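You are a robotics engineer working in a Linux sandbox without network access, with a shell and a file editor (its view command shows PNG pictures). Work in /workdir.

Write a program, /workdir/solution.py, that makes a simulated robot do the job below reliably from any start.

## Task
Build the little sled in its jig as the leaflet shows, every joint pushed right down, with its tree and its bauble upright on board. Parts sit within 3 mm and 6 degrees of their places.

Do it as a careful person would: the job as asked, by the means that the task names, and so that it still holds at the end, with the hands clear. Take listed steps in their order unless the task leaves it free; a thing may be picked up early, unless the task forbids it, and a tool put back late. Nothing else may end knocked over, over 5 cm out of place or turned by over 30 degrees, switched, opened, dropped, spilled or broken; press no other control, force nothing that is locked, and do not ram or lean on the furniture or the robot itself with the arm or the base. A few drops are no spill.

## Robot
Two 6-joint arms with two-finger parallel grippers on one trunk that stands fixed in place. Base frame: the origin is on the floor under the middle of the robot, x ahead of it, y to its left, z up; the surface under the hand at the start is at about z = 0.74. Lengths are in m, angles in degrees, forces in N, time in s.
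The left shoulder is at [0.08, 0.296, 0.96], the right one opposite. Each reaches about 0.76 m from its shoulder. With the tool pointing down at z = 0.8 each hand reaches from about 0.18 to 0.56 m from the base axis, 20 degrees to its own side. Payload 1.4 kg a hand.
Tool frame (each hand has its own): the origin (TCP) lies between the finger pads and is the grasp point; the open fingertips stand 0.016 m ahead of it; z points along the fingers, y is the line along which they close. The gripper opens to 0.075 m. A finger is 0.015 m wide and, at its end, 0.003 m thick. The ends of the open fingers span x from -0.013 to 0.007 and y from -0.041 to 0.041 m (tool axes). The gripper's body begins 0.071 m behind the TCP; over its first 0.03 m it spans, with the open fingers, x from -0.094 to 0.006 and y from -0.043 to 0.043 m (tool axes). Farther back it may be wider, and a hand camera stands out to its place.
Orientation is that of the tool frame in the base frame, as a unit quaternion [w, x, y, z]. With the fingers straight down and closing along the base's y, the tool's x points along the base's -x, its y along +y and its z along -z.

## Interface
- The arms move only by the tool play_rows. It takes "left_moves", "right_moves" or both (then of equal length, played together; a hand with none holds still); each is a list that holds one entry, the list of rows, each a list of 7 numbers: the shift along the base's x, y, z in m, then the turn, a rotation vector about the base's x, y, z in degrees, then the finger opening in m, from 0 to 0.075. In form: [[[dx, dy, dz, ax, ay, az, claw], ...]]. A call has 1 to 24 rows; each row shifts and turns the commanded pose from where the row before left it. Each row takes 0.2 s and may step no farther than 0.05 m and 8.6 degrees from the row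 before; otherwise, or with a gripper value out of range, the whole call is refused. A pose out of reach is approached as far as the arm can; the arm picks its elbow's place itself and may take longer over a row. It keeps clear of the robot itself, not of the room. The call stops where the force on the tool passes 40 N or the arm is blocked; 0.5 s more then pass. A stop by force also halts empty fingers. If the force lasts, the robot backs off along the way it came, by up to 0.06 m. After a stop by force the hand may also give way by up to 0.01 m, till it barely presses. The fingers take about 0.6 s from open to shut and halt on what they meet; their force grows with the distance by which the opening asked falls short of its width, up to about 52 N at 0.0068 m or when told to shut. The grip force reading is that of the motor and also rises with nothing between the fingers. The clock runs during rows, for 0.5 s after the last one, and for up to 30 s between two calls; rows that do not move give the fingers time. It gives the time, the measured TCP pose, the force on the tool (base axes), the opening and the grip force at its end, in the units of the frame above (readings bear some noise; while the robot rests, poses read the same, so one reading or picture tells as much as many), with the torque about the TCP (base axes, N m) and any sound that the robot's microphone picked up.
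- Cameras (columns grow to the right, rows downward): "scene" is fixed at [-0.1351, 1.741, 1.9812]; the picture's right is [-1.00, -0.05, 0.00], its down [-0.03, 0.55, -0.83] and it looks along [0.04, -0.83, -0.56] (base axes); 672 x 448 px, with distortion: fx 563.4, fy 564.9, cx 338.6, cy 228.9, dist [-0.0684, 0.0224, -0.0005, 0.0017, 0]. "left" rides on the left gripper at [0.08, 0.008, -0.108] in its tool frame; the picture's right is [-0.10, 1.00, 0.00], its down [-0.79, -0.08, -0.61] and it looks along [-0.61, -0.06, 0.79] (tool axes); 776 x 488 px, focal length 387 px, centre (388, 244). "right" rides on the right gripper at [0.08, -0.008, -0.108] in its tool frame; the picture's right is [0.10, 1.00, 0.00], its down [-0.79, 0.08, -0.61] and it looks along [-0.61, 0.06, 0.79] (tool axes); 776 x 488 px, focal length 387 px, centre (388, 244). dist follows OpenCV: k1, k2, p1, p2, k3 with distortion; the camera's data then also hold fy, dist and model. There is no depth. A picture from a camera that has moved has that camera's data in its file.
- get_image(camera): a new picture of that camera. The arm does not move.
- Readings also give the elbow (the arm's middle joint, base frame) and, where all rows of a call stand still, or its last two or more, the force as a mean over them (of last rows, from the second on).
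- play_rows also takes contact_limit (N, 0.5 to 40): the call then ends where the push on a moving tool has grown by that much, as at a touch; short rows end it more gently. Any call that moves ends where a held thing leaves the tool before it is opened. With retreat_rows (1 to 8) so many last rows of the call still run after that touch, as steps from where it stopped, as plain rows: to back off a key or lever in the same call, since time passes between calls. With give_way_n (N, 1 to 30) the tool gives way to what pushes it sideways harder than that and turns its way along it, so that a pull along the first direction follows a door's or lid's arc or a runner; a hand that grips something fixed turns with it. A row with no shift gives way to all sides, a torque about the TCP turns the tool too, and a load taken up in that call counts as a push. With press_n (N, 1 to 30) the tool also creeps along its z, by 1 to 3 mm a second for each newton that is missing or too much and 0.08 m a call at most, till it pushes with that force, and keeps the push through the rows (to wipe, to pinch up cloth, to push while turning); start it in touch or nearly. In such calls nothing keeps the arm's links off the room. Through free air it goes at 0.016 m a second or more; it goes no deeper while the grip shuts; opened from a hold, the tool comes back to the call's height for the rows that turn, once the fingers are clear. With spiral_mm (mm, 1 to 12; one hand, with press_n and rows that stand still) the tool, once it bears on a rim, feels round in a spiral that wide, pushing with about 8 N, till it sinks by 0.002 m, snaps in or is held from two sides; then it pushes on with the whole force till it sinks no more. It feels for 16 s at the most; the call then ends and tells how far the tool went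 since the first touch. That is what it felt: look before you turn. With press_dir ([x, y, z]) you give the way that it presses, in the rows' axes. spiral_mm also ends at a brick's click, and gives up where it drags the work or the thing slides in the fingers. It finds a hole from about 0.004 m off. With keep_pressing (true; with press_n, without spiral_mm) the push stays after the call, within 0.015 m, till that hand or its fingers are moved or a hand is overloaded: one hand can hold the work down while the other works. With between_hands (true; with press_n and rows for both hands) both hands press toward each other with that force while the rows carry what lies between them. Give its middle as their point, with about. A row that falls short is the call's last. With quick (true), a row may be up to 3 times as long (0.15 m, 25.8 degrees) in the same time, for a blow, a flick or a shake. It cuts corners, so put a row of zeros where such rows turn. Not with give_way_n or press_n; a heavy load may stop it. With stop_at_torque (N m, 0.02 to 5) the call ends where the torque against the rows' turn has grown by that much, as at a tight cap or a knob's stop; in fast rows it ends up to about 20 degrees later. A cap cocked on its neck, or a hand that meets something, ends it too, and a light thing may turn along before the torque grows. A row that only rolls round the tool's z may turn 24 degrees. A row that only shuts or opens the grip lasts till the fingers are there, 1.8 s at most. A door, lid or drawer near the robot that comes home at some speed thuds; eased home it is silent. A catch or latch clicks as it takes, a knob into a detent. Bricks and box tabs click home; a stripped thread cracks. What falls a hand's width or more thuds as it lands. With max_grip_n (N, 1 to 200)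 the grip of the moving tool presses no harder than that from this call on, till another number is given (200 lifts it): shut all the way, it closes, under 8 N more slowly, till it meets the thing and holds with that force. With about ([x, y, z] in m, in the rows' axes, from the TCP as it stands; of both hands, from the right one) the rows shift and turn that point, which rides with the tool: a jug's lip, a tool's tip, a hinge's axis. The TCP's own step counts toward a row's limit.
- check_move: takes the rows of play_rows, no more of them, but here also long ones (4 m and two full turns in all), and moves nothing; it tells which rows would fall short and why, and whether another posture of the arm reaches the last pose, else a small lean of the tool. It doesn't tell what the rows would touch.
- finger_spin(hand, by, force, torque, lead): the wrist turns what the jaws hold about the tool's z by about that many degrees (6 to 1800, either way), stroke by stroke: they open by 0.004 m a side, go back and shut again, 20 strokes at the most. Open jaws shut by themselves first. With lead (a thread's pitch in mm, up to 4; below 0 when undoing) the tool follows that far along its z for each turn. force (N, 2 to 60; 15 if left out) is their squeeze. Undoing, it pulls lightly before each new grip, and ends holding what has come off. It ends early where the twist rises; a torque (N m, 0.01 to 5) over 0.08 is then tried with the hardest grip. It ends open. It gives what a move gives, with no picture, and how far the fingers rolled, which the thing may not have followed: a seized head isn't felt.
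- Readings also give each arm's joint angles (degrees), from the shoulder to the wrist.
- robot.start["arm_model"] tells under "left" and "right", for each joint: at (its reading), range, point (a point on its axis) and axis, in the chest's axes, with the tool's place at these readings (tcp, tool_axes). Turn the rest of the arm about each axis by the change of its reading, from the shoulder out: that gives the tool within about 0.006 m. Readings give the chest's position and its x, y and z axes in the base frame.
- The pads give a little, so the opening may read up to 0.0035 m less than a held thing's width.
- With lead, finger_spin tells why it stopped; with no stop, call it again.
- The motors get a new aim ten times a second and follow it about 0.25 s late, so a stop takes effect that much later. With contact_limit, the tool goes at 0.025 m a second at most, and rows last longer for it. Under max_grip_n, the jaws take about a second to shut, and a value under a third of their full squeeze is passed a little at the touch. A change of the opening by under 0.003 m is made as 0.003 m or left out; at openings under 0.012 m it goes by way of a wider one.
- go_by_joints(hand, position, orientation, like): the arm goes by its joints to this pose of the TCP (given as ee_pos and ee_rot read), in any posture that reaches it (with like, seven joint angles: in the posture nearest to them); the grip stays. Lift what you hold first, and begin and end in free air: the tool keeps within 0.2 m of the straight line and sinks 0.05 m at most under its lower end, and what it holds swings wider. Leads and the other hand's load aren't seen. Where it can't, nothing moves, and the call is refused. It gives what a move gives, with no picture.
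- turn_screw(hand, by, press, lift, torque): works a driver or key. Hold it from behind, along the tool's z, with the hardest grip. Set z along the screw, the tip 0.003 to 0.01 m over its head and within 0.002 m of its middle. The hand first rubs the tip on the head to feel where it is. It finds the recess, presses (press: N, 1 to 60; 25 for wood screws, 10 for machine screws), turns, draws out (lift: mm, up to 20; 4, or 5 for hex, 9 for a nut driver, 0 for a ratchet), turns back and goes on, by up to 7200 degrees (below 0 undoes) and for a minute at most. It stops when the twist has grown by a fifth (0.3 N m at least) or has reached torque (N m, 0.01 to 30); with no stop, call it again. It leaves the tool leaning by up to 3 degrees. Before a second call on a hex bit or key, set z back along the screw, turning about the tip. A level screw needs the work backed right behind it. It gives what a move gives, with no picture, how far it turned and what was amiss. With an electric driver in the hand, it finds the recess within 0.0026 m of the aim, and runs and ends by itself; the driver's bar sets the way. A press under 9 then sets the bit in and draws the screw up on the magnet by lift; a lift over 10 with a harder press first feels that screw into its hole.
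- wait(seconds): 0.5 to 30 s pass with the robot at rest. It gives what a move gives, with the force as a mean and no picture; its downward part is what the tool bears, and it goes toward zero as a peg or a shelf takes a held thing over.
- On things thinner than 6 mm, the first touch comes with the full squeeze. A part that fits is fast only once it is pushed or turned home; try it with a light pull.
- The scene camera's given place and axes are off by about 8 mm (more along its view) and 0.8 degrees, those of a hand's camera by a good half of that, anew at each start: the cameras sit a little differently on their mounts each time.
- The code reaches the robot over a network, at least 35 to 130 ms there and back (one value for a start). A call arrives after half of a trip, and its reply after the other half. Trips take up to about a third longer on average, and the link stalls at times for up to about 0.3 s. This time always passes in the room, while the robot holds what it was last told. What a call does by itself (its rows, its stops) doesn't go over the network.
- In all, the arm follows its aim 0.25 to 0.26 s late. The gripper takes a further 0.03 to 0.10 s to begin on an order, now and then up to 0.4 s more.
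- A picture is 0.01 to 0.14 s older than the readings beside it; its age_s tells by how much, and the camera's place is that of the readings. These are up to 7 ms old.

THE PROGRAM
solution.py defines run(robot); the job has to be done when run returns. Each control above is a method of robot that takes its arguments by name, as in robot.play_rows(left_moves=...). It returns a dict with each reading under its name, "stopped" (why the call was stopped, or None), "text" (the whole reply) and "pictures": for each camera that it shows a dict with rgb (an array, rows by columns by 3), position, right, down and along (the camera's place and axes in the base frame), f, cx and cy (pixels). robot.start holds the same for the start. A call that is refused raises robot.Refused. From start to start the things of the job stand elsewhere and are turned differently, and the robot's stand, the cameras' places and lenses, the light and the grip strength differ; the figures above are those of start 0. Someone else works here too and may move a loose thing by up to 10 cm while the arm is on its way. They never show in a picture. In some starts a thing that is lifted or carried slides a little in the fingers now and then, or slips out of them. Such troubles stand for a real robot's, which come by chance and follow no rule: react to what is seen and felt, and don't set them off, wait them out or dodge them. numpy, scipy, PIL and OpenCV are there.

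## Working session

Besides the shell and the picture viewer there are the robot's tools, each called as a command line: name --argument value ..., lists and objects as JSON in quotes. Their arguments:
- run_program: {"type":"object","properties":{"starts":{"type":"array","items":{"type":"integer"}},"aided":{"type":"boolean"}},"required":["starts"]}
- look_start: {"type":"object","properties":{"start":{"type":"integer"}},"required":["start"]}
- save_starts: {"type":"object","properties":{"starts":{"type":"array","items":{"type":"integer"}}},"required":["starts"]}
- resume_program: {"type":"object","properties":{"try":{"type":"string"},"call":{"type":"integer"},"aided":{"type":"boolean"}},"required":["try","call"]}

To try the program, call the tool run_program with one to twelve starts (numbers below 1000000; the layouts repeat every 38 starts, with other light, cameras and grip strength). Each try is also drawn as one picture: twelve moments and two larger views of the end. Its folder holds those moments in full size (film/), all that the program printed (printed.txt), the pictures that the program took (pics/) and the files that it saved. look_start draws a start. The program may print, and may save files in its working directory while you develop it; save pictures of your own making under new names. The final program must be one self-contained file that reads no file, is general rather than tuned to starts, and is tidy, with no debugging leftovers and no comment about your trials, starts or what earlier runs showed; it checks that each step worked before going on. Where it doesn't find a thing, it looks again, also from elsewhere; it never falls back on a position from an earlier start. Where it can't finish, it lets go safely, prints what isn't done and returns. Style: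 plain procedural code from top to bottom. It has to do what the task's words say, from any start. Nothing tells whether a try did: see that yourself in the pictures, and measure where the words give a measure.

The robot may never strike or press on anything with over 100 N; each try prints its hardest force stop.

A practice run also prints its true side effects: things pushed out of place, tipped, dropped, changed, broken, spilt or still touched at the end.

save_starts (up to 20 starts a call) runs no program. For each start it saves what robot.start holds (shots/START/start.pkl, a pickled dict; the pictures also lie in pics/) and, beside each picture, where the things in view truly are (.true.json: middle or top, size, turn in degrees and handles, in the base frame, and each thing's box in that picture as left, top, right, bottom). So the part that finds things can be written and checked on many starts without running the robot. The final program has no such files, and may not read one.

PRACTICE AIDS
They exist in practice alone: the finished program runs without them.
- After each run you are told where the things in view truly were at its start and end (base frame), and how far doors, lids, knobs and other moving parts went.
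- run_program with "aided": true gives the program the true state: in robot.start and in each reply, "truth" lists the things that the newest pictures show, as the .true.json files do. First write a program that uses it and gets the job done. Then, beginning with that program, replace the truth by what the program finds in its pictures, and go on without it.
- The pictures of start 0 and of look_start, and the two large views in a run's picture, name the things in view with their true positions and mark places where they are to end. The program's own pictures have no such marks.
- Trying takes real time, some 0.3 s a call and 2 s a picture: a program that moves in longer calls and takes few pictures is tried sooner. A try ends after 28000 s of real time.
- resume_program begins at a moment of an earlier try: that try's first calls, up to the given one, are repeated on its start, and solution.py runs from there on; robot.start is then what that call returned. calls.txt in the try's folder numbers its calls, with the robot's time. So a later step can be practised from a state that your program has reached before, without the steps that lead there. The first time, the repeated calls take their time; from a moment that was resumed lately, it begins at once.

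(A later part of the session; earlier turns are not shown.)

run_program --starts '[1019,1116,1057,1154,1152,1138]'

```text
start 1019: the program ran to its end; ended at 710 s after 628 calls; force stops 0; side effects: none; picture: runs/077_start1019/film.png
truly, at the start (base frame, m): sled runner middle [0.568, -0.149, 0.778], turned -144.0 degrees; sled runner middle [0.532, -0.175, 0.778], turned -144.0 degrees; cross bearer middle [0.483, 0.044, 0.756], turned 53.0 degrees; cross bearer middle [0.631, -0.096, 0.76], turned -144.0 degrees; backrest middle [0.679, -0.161, 0.784], turned -144.0 degrees; narrow slat middle [0.34, -0.291, 0.756], turned -134.0 degrees; narrow slat middle [0.256, -0.376, 0.756], turned -134.0 degrees; wide slat middle [0.298, -0.333, 0.756], turned -134.0 degrees; tow bar middle [0.452, -0.61, 0.748], turned -59.0 degrees; small bauble middle [0.446, -0.457, 0.772], turned -106.0 degrees; mini yarn tree middle [0.397, -0.52, 0.777], turned -162.0 degrees; slat rest middle [0.298, -0.333, 0.746], turned -134.0 degrees; ornament rack middle [0.355, -0.454, 0.748], turned -135.0 degrees; leaflet middle [0.703, -0.432, 0.873], turned -141.0 degrees; slotted rack middle [0.606, -0.133, 0.745], turned -144.0 degrees
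truly, at the end (base frame, m): sled runner middle [0.479, -0.238, 0.782], turned -135.0 degrees; sled runner middle [0.423, -0.295, 0.782], turned -135.0 degrees; cross bearer middle [0.423, -0.238, 0.795], turned 45.0 degrees; cross bearer middle [0.497, -0.312, 0.794], turned -135.0 degrees; backrest middle [0.523, -0.339, 0.818], turned -135.0 degrees; narrow slat middle [0.431, -0.305, 0.804], turned -135.0 degrees; narrow slat middle [0.49, -0.246, 0.804], turned -135.0 degrees; wide slat middle [0.46, -0.276, 0.804], turned -135.0 degrees; tow bar middle [0.452, -0.61, 0.748], turned -59.0 degrees; small bauble middle [0.446, -0.457, 0.772], turned -106.0 degrees; mini yarn tree middle [0.397, -0.52, 0.777], turned -162.0 degrees; ornament rack middle [0.355, -0.454, 0.748], turned -135.0 degrees; slat rest middle [0.298, -0.333, 0.746], turned -134.0 degrees; green mailer left lid wing middle [0.106, -0.694, 0.741], turned to 0.0 degrees (shut 90.0, open 0.0); leaflet middle [0.703, -0.432, 0.873], turned -141.0 degrees
truly, parts that move: green mailer left lid wing turns from 90 (shut) to 0 (open) degrees: 0 at the start, 0 to 0 on the way, 0 at the end; green mailer left inner wall turns from 90 (shut) to 0 (open) degrees: -0 at the start, -0 to -0 on the way, -0 at the end; green mailer left back ear turns from 90 (shut) to 0 (open) degrees: 0 at the start, 0 to 0 on the way, 0 at the end; green mailer lid turns from 90 (shut) to 0 (open) degrees: -0 at the start, -0 to -0 on the way, -0 at the end

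start 1116: the program ran to its end; ended at 1227 s after 1113 calls; force stops 1, the hardest at 68 N; side effects: none; picture: runs/077_start1116/film.png
truly, at the start (base frame, m): sled runner middle [0.555, 0.232, 0.778], turned -87.0 degrees; sled runner middle [0.557, 0.187, 0.778], turned -87.0 degrees; cross bearer middle [0.365, 0.303, 0.756], turned 104.0 degrees; cross bearer middle [0.39, 0.111, 0.756], turned -158.0 degrees; backrest middle [0.626, 0.318, 0.784], turned -87.0 degrees; narrow slat middle [0.425, -0.08, 0.756], turned -86.0 degrees; narrow slat middle [0.434, -0.2, 0.756], turned -86.0 degrees; wide slat middle [0.429, -0.14, 0.756], turned -86.0 degrees; tow bar middle [0.691, -0.187, 0.748], turned 94.0 degrees; small bauble middle [0.623, 0.002, 0.786], turned 16.0 degrees; mini yarn tree middle [0.517, -0.267, 0.777], turned -15.0 degrees; green mailer left front ear middle [0.405, -0.463, 0.741], turned to -0.0 degrees (shut 90.0, open 0.0); green mailer front wall middle [0.403, -0.58, 0.741], turned to -0.0 degrees (shut 90.0, open 0.0); green mailer left outer wall middle [0.475, -0.445, 0.741], turned to -0.0 degrees (shut 90.0, open 0.0); green mailer left wall top middle [0.475, -0.41, 0.741], turned to -0.0 degrees (shut 90.0, open 0.0); green mailer left inner wall middle [0.475, -0.376, 0.741], turned to -0.0 degrees (shut 90.0, open 0.0)
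truly, at the end (base frame, m): sled runner middle [0.557, 0.12, 0.782], turned -90.0 degrees; sled runner middle [0.557, 0.041, 0.782], turned -90.0 degrees; cross bearer middle [0.517, 0.081, 0.795], turned 90.0 degrees; cross bearer middle [0.622, 0.081, 0.794], turned -90.0 degrees; backrest middle [0.658, 0.081, 0.819], turned -90.0 degrees; narrow slat middle [0.57, 0.039, 0.805], turned -90.0 degrees; narrow slat middle [0.57, 0.123, 0.804], turned -90.0 degrees; wide slat middle [0.57, 0.081, 0.804], turned -90.0 degrees; tow bar middle [0.454, 0.081, 0.805], turned 90.0 degrees; small bauble middle [0.627, -0.046, 0.775], turned 36.0 degrees; mini yarn tree middle [0.542, 0.081, 0.834], turned 55.0 degrees; green mailer left front ear middle [0.405, -0.463, 0.741], turned to -0.0 degrees (shut 90.0, open 0.0); green mailer left wall top middle [0.475, -0.41, 0.741], turned to -0.0 degrees (shut 90.0, open 0.0); green mailer left outer wall middle [0.475, -0.445, 0.741], turned to -0.0 degrees (shut 90.0, open 0.0); green mailer left inner wall middle [0.475, -0.376, 0.741], turned to -0.0 degrees (shut 90.0, open 0.0); green mailer front wall middle [0.403, -0.58, 0.741], turned to -0.0 degrees (shut 90.0, open 0.0)
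truly, parts that move: green mailer left front ear turns from 90 (shut) to 0 (open) degrees: -0 at the start, -0 to -0 on the way, -0 at the end; green mailer front wall turns from 90 (shut) to 0 (open) degrees: -0 at the start, -0 to -0 on the way, -0 at the end; green mailer left outer wall turns from 90 (shut) to 0 (open) degrees: -0 at the start, -0 to -0 on the way, -0 at the end; green mailer left wall top turns from 90 (shut) to 0 (open) degrees: -0 at the start, -0 to -0 on the way, -0 at the end; green mailer left inner wall turns from 90 (shut) to 0 (open) degrees: -0 at the start, -0 to -0 on the way, -0 at the end; green mailer left back ear turns from 90 (shut) to 0 (open) degrees: 0 at the start, 0 to 0 on the way, 0 at the end; green mailer left lid wing turns from 90 (shut) to 0 (open) degrees: 0 at the start, 0 to 0 on the way, 0 at the end

start 1057: the program ran to its end; ended at 1120 s after 849 calls; force stops 0; side effects: none; picture: runs/077_start1057/film.png
truly, at the start (base frame, m): sled runner middle [0.568, -0.149, 0.778], turned -144.0 degrees; sled runner middle [0.532, -0.175, 0.778], turned -144.0 degrees; cross bearer middle [0.483, 0.044, 0.756], turned 53.0 degrees; cross bearer middle [0.631, -0.096, 0.76], turned -144.0 degrees; backrest middle [0.679, -0.161, 0.784], turned -144.0 degrees; narrow slat middle [0.34, -0.291, 0.756], turned -134.0 degrees; narrow slat middle [0.256, -0.376, 0.756], turned -134.0 degrees; wide slat middle [0.298, -0.333, 0.756], turned -134.0 degrees; tow bar middle [0.452, -0.61, 0.748], turned -59.0 degrees; small bauble middle [0.446, -0.457, 0.772], turned -106.0 degrees; mini yarn tree middle [0.397, -0.52, 0.777], turned -162.0 degrees; slat rest middle [0.298, -0.333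, 0.746], turned -134.0 degrees; ornament rack middle [0.355, -0.454, 0.748], turned -135.0 degrees; green mailer left inner wall middle [0.07, -0.531, 0.741], turned to -0.0 degrees (shut 90.0, open 0.0); green mailer left wall top middle [0.046, -0.555, 0.741], turned to -0.0 degrees (shut 90.0, open 0.0); green mailer left outer wall middle [0.021, -0.58, 0.741], turned to -0.0 degrees (shut 90.0, open 0.0)
truly, at the end (base frame, m): sled runner middle [0.479, -0.238, 0.782], turned -135.0 degrees; sled runner middle [0.422, -0.295, 0.782], turned -135.0 degrees; cross bearer middle [0.423, -0.238, 0.794], turned 45.0 degrees; cross bearer middle [0.497, -0.313, 0.794], turned -135.0 degrees; backrest middle [0.523, -0.339, 0.818], turned -135.0 degrees; narrow slat middle [0.43, -0.306, 0.804], turned -135.0 degrees; narrow slat middle [0.49, -0.246, 0.804], turned -135.0 degrees; wide slat middle [0.46, -0.276, 0.803], turned -135.0 degrees; tow bar middle [0.452, -0.61, 0.748], turned -59.0 degrees; small bauble middle [0.446, -0.457, 0.772], turned -106.0 degrees; mini yarn tree middle [0.397, -0.52, 0.777], turned -162.0 degrees; ornament rack middle [0.355, -0.454, 0.748], turned -135.0 degrees; slat rest middle [0.298, -0.333, 0.746], turned -135.0 degrees; green mailer left inner wall middle [0.07, -0.531, 0.741], turned to -0.0 degrees (shut 90.0, open 0.0); green mailer left wall top middle [0.046, -0.555, 0.741], turned to -0.0 degrees (shut 90.0, open 0.0); green mailer left outer wall middle [0.021, -0.58, 0.741], turned to -0.0 degrees (shut 90.0, open 0.0)
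truly, parts that move: green mailer left inner wall turns from 90 (shut) to 0 (open) degrees: -0 at the start, -0 to -0 on the way, -0 at the end; green mailer left wall top turns from 90 (shut) to 0 (open) degrees: -0 at the start, -0 to -0 on the way, -0 at the end; green mailer left outer wall turns from 90 (shut) to 0 (open) degrees: -0 at the start, -0 to -0 on the way, -0 at the end; green mailer left lid wing turns from 90 (shut) to 0 (open) degrees: 0 at the start, 0 to 0 on the way, 0 at the end

start 1154: the program ran to its end; ended at 1206 s after 987 calls; force stops 1, the hardest at 97 N; side effects: none; picture: runs/077_start1154/film.png
truly, at the start (base frame, m): sled runner middle [0.555, 0.232, 0.778], turned -87.0 degrees; sled runner middle [0.557, 0.187, 0.778], turned -87.0 degrees; cross bearer middle [0.365, 0.303, 0.756], turned 104.0 degrees; cross bearer middle [0.39, 0.111, 0.756], turned -158.0 degrees; backrest middle [0.626, 0.318, 0.784], turned -87.0 degrees; narrow slat middle [0.425, -0.08, 0.756], turned -86.0 degrees; narrow slat middle [0.434, -0.2, 0.756], turned -86.0 degrees; wide slat middle [0.429, -0.14, 0.756], turned -86.0 degrees; tow bar middle [0.691, -0.187, 0.748], turned 94.0 degrees; small bauble middle [0.623, 0.002, 0.786], turned 16.0 degrees; mini yarn tree middle [0.517, -0.267, 0.777], turned -15.0 degrees; green mailer left front ear middle [0.405, -0.463, 0.741], turned to -0.0 degrees (shut 90.0, open 0.0); green mailer front wall middle [0.403, -0.58, 0.741], turned to -0.0 degrees (shut 90.0, open 0.0); green mailer left outer wall middle [0.475, -0.445, 0.741], turned to -0.0 degrees (shut 90.0, open 0.0); green mailer left wall top middle [0.475, -0.41, 0.741], turned to -0.0 degrees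 (shut 90.0, open 0.0); green mailer left inner wall middle [0.475, -0.376, 0.741], turned to -0.0 degrees (shut 90.0, open 0.0)
truly, at the end (base frame, m): sled runner middle [0.557, 0.12, 0.782], turned -90.0 degrees; sled runner middle [0.557, 0.041, 0.782], turned -90.0 degrees; cross bearer middle [0.517, 0.081, 0.794], turned 90.0 degrees; cross bearer middle [0.622, 0.081, 0.794], turned -90.0 degrees; backrest middle [0.658, 0.081, 0.818], turned -90.0 degrees; narrow slat middle [0.57, 0.038, 0.804], turned -90.0 degrees; narrow slat middle [0.57, 0.123, 0.804], turned -90.0 degrees; wide slat middle [0.57, 0.081, 0.803], turned -90.0 degrees; tow bar middle [0.454, 0.081, 0.804], turned 90.0 degrees; small bauble middle [0.589, 0.081, 0.836], turned 30.0 degrees; mini yarn tree middle [0.542, 0.081, 0.834], turned 74.0 degrees; green mailer left front ear middle [0.405, -0.463, 0.741], turned to -0.0 degrees (shut 90.0, open 0.0); green mailer left wall top middle [0.475, -0.41, 0.741], turned to -0.0 degrees (shut 90.0, open 0.0); green mailer left outer wall middle [0.475, -0.445, 0.741], turned to -0.0 degrees (shut 90.0, open 0.0); green mailer left inner wall middle [0.475, -0.376, 0.741], turned to -0.0 degrees (shut 90.0, open 0.0); green mailer front wall middle [0.403, -0.58, 0.741], turned to -0.0 degrees (shut 90.0, open 0.0)
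truly, parts that move: green mailer left front ear turns from 90 (shut) to 0 (open) degrees: -0 at the start, -0 to -0 on the way, -0 at the end; green mailer front wall turns from 90 (shut) to 0 (open) degrees: -0 at the start, -0 to -0 on the way, -0 at the end; green mailer left outer wall turns from 90 (shut) to 0 (open) degrees: -0 at the start, -0 to -0 on the way, -0 at the end; green mailer left wall top turns from 90 (shut) to 0 (open) degrees: -0 at the start, -0 to -0 on the way, -0 at the end; green mailer left inner wall turns from 90 (shut) to 0 (open) degrees: -0 at the start, -0 to -0 on the way, -0 at the end; green mailer left back ear turns from 90 (shut) to 0 (open) degrees: 0 at the start, 0 to 0 on the way, 0 at the end; green mailer left lid wing turns from 90 (shut) to 0 (open) degrees: 0 at the start, 0 to 0 on the way, 0 at the end; green mailer tuck flap turns from 90 (shut) to 0 (open) degrees: -0 at the start, -0 to -0 on the way, -0 at the end

start 1152: the program ran to its end; ended at 1109 s after 982 calls; force stops 0; side effects: none; picture: runs/077_start1152/film.png
truly, at the start (base frame, m): sled runner middle [0.487, 0.234, 0.778], turned -100.0 degrees; sled runner middle [0.48, 0.19, 0.778], turned -100.0 degrees; cross bearer middle [0.39, 0.419, 0.756], turned 179.0 degrees; cross bearer middle [0.497, 0.316, 0.76], turned -100.0 degrees; backrest middle [0.575, 0.302, 0.784], turned -100.0 degrees; narrow slat middle [0.383, -0.096, 0.756], turned -73.0 degrees; narrow slat middle [0.418, -0.211, 0.756], turned -73.0 degrees; wide slat middle [0.4, -0.154, 0.756], turned -73.0 degrees; tow bar middle [0.674, 0.069, 0.748], turned 68.0 degrees; small bauble middle [0.648, -0.066, 0.772], turned -44.0 degrees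; mini yarn tree middle [0.656, -0.212, 0.777], turned 154.0 degrees; green mailer left front ear middle [0.355, -0.463, 0.741], turned to -0.0 degrees (shut 90.0, open 0.0); green mailer left wall top middle [0.425, -0.41, 0.741], turned to -0.0 degrees (shut 90.0, open 0.0); green mailer left outer wall middle [0.425, -0.445, 0.741], turned to -0.0 degrees (shut 90.0, open 0.0); green mailer left inner wall middle [0.425, -0.376, 0.741], turned to -0.0 degrees (shut 90.0, open 0.0); green mailer front wall middle [0.353, -0.58, 0.741], turned to -0.0 degrees (shut 90.0, open 0.0)
truly, at the end (base frame, m): sled runner middle [0.507, 0.12, 0.782], turned -90.0 degrees; sled runner middle [0.507, 0.041, 0.782], turned -90.0 degrees; cross bearer middle [0.467, 0.081, 0.794], turned 90.0 degrees; cross bearer middle [0.572, 0.081, 0.794], turned -90.0 degrees; backrest middle [0.609, 0.081, 0.818], turned -90.0 degrees; narrow slat middle [0.519, 0.039, 0.804], turned -90.0 degrees; narrow slat middle [0.519, 0.123, 0.804], turned -90.0 degrees; wide slat middle [0.519, 0.081, 0.803], turned -90.0 degrees; tow bar middle [0.404, 0.08, 0.805], turned 90.0 degrees; small bauble middle [0.539, 0.081, 0.835], turned -75.0 degrees; mini yarn tree middle [0.491, 0.081, 0.834], turned 161.0 degrees; green mailer left front ear middle [0.355, -0.463, 0.741], turned to -0.0 degrees (shut 90.0, open 0.0); green mailer left wall top middle [0.425, -0.41, 0.741], turned to -0.0 degrees (shut 90.0, open 0.0); green mailer left outer wall middle [0.425, -0.445, 0.741], turned to -0.0 degrees (shut 90.0, open 0.0); green mailer left inner wall middle [0.425, -0.376, 0.741], turned to -0.0 degrees (shut 90.0, open 0.0); clear dome middle [0.437, 0.58, 0.777], turned -90.0 degrees
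truly, parts that move: green mailer left front ear turns from 90 (shut) to 0 (open) degrees: -0 at the start, -0 to -0 on the way, -0 at the end; green mailer left wall top turns from 90 (shut) to 0 (open) degrees: -0 at the start, -0 to -0 on the way, -0 at the end; green mailer left outer wall turns from 90 (shut) to 0 (open) degrees: -0 at the start, -0 to -0 on the way, -0 at the end; green mailer left inner wall turns from 90 (shut) to 0 (open) degrees: -0 at the start, -0 to -0 on the way, -0 at the end; green mailer front wall turns from 90 (shut) to 0 (open) degrees: -0 at the start, -0 to -0 on the way, -0 at the end; green mailer left back ear turns from 90 (shut) to 0 (open) degrees: 0 at the start, 0 to 0 on the way, 0 at the end; green mailer left lid wing turns from 90 (shut) to 0 (open) degrees: 0 at the start, 0 to 0 on the way, 0 at the end

start 1138: the program ran to its end; ended at 924 s after 875 calls; force stops 0; side effects: none; picture: runs/077_start1138/film.png
truly, at the start (base frame, m): sled runner middle [0.466, 0.295, 0.778], turned -89.0 degrees; sled runner middle [0.468, 0.25, 0.778], turned -89.0 degrees; cross bearer middle [0.355, 0.463, 0.756], turned -142.0 degrees; cross bearer middle [0.669, 0.176, 0.756], turned -105.0 degrees; backrest middle [0.54, 0.378, 0.784], turned -89.0 degrees; narrow slat middle [0.405, -0.051, 0.756], turned -81.0 degrees; narrow slat middle [0.424, -0.169, 0.756], turned -81.0 degrees; wide slat middle [0.415, -0.11, 0.756], turned -81.0 degrees; tow bar middle [0.698, -0.116, 0.748], turned -128.0 degrees; small bauble middle [0.479, 0.012, 0.772], turned -6.0 degrees; mini yarn tree middle [0.557, -0.102, 0.777], turned -115.0 degrees; green mailer left front ear middle [0.355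, -0.413, 0.741], turned to -0.0 degrees (shut 90.0, open 0.0); green mailer front wall middle [0.353, -0.53, 0.741], turned to -0.0 degrees (shut 90.0, open 0.0); green mailer left outer wall middle [0.425, -0.395, 0.741], turned to -0.0 degrees (shut 90.0, open 0.0); green mailer left wall top middle [0.425, -0.36, 0.741], turned to -0.0 degrees (shut 90.0, open 0.0); green mailer left inner wall middle [0.425, -0.326, 0.741], turned to -0.0 degrees (shut 90.0, open 0.0)
truly, at the end (base frame, m): sled runner middle [0.507, 0.17, 0.782], turned -90.0 degrees; sled runner middle [0.507, 0.09, 0.782], turned -90.0 degrees; cross bearer middle [0.467, 0.13, 0.794], turned 90.0 degrees; cross bearer middle [0.572, 0.13, 0.794], turned -90.0 degrees; backrest middle [0.608, 0.13, 0.818], turned -90.0 degrees; narrow slat middle [0.52, 0.088, 0.804], turned -90.0 degrees; narrow slat middle [0.52, 0.172, 0.804], turned -90.0 degrees; wide slat middle [0.52, 0.131, 0.803], turned -90.0 degrees; tow bar middle [0.404, 0.13, 0.804], turned -90.0 degrees; small bauble middle [0.54, 0.131, 0.835], turned 14.0 degrees; mini yarn tree middle [0.492, 0.131, 0.834], turned -130.0 degrees; green mailer left front ear middle [0.355, -0.413, 0.741], turned to -0.0 degrees (shut 90.0, open 0.0); green mailer front wall middle [0.353, -0.53, 0.741], turned to -0.0 degrees (shut 90.0, open 0.0); green mailer left outer wall middle [0.425, -0.395, 0.741], turned to -0.0 degrees (shut 90.0, open 0.0); green mailer left wall top middle [0.425, -0.36, 0.741], turned to -0.0 degrees (shut 90.0, open 0.0); green mailer left inner wall middle [0.425, -0.326, 0.741], turned to -0.0 degrees (shut 90.0, open 0.0)
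truly, parts that move: green mailer left front ear turns from 90 (shut) to 0 (open) degrees: -0 at the start, -0 to -0 on the way, -0 at the end; green mailer front wall turns from 90 (shut) to 0 (open) degrees: -0 at the start, -0 to -0 on the way, -0 at the end; green mailer left outer wall turns from 90 (shut) to 0 (open) degrees: -0 at the start, -0 to -0 on the way, -0 at the end; green mailer left wall top turns from 90 (shut) to 0 (open) degrees: -0 at the start, -0 to -0 on the way, -0 at the end; green mailer left inner wall turns from 90 (shut) to 0 (open) degrees: -0 at the start, -0 to -0 on the way, -0 at the end; green mailer left back ear turns from 90 (shut) to 0 (open) degrees: 0 at the start, 0 to 0 on the way, 0 at the end; green mailer left lid wing turns from 90 (shut) to 0 (open) degrees: 0 at the start, 0 to 0 on the way, 0 at the end
```

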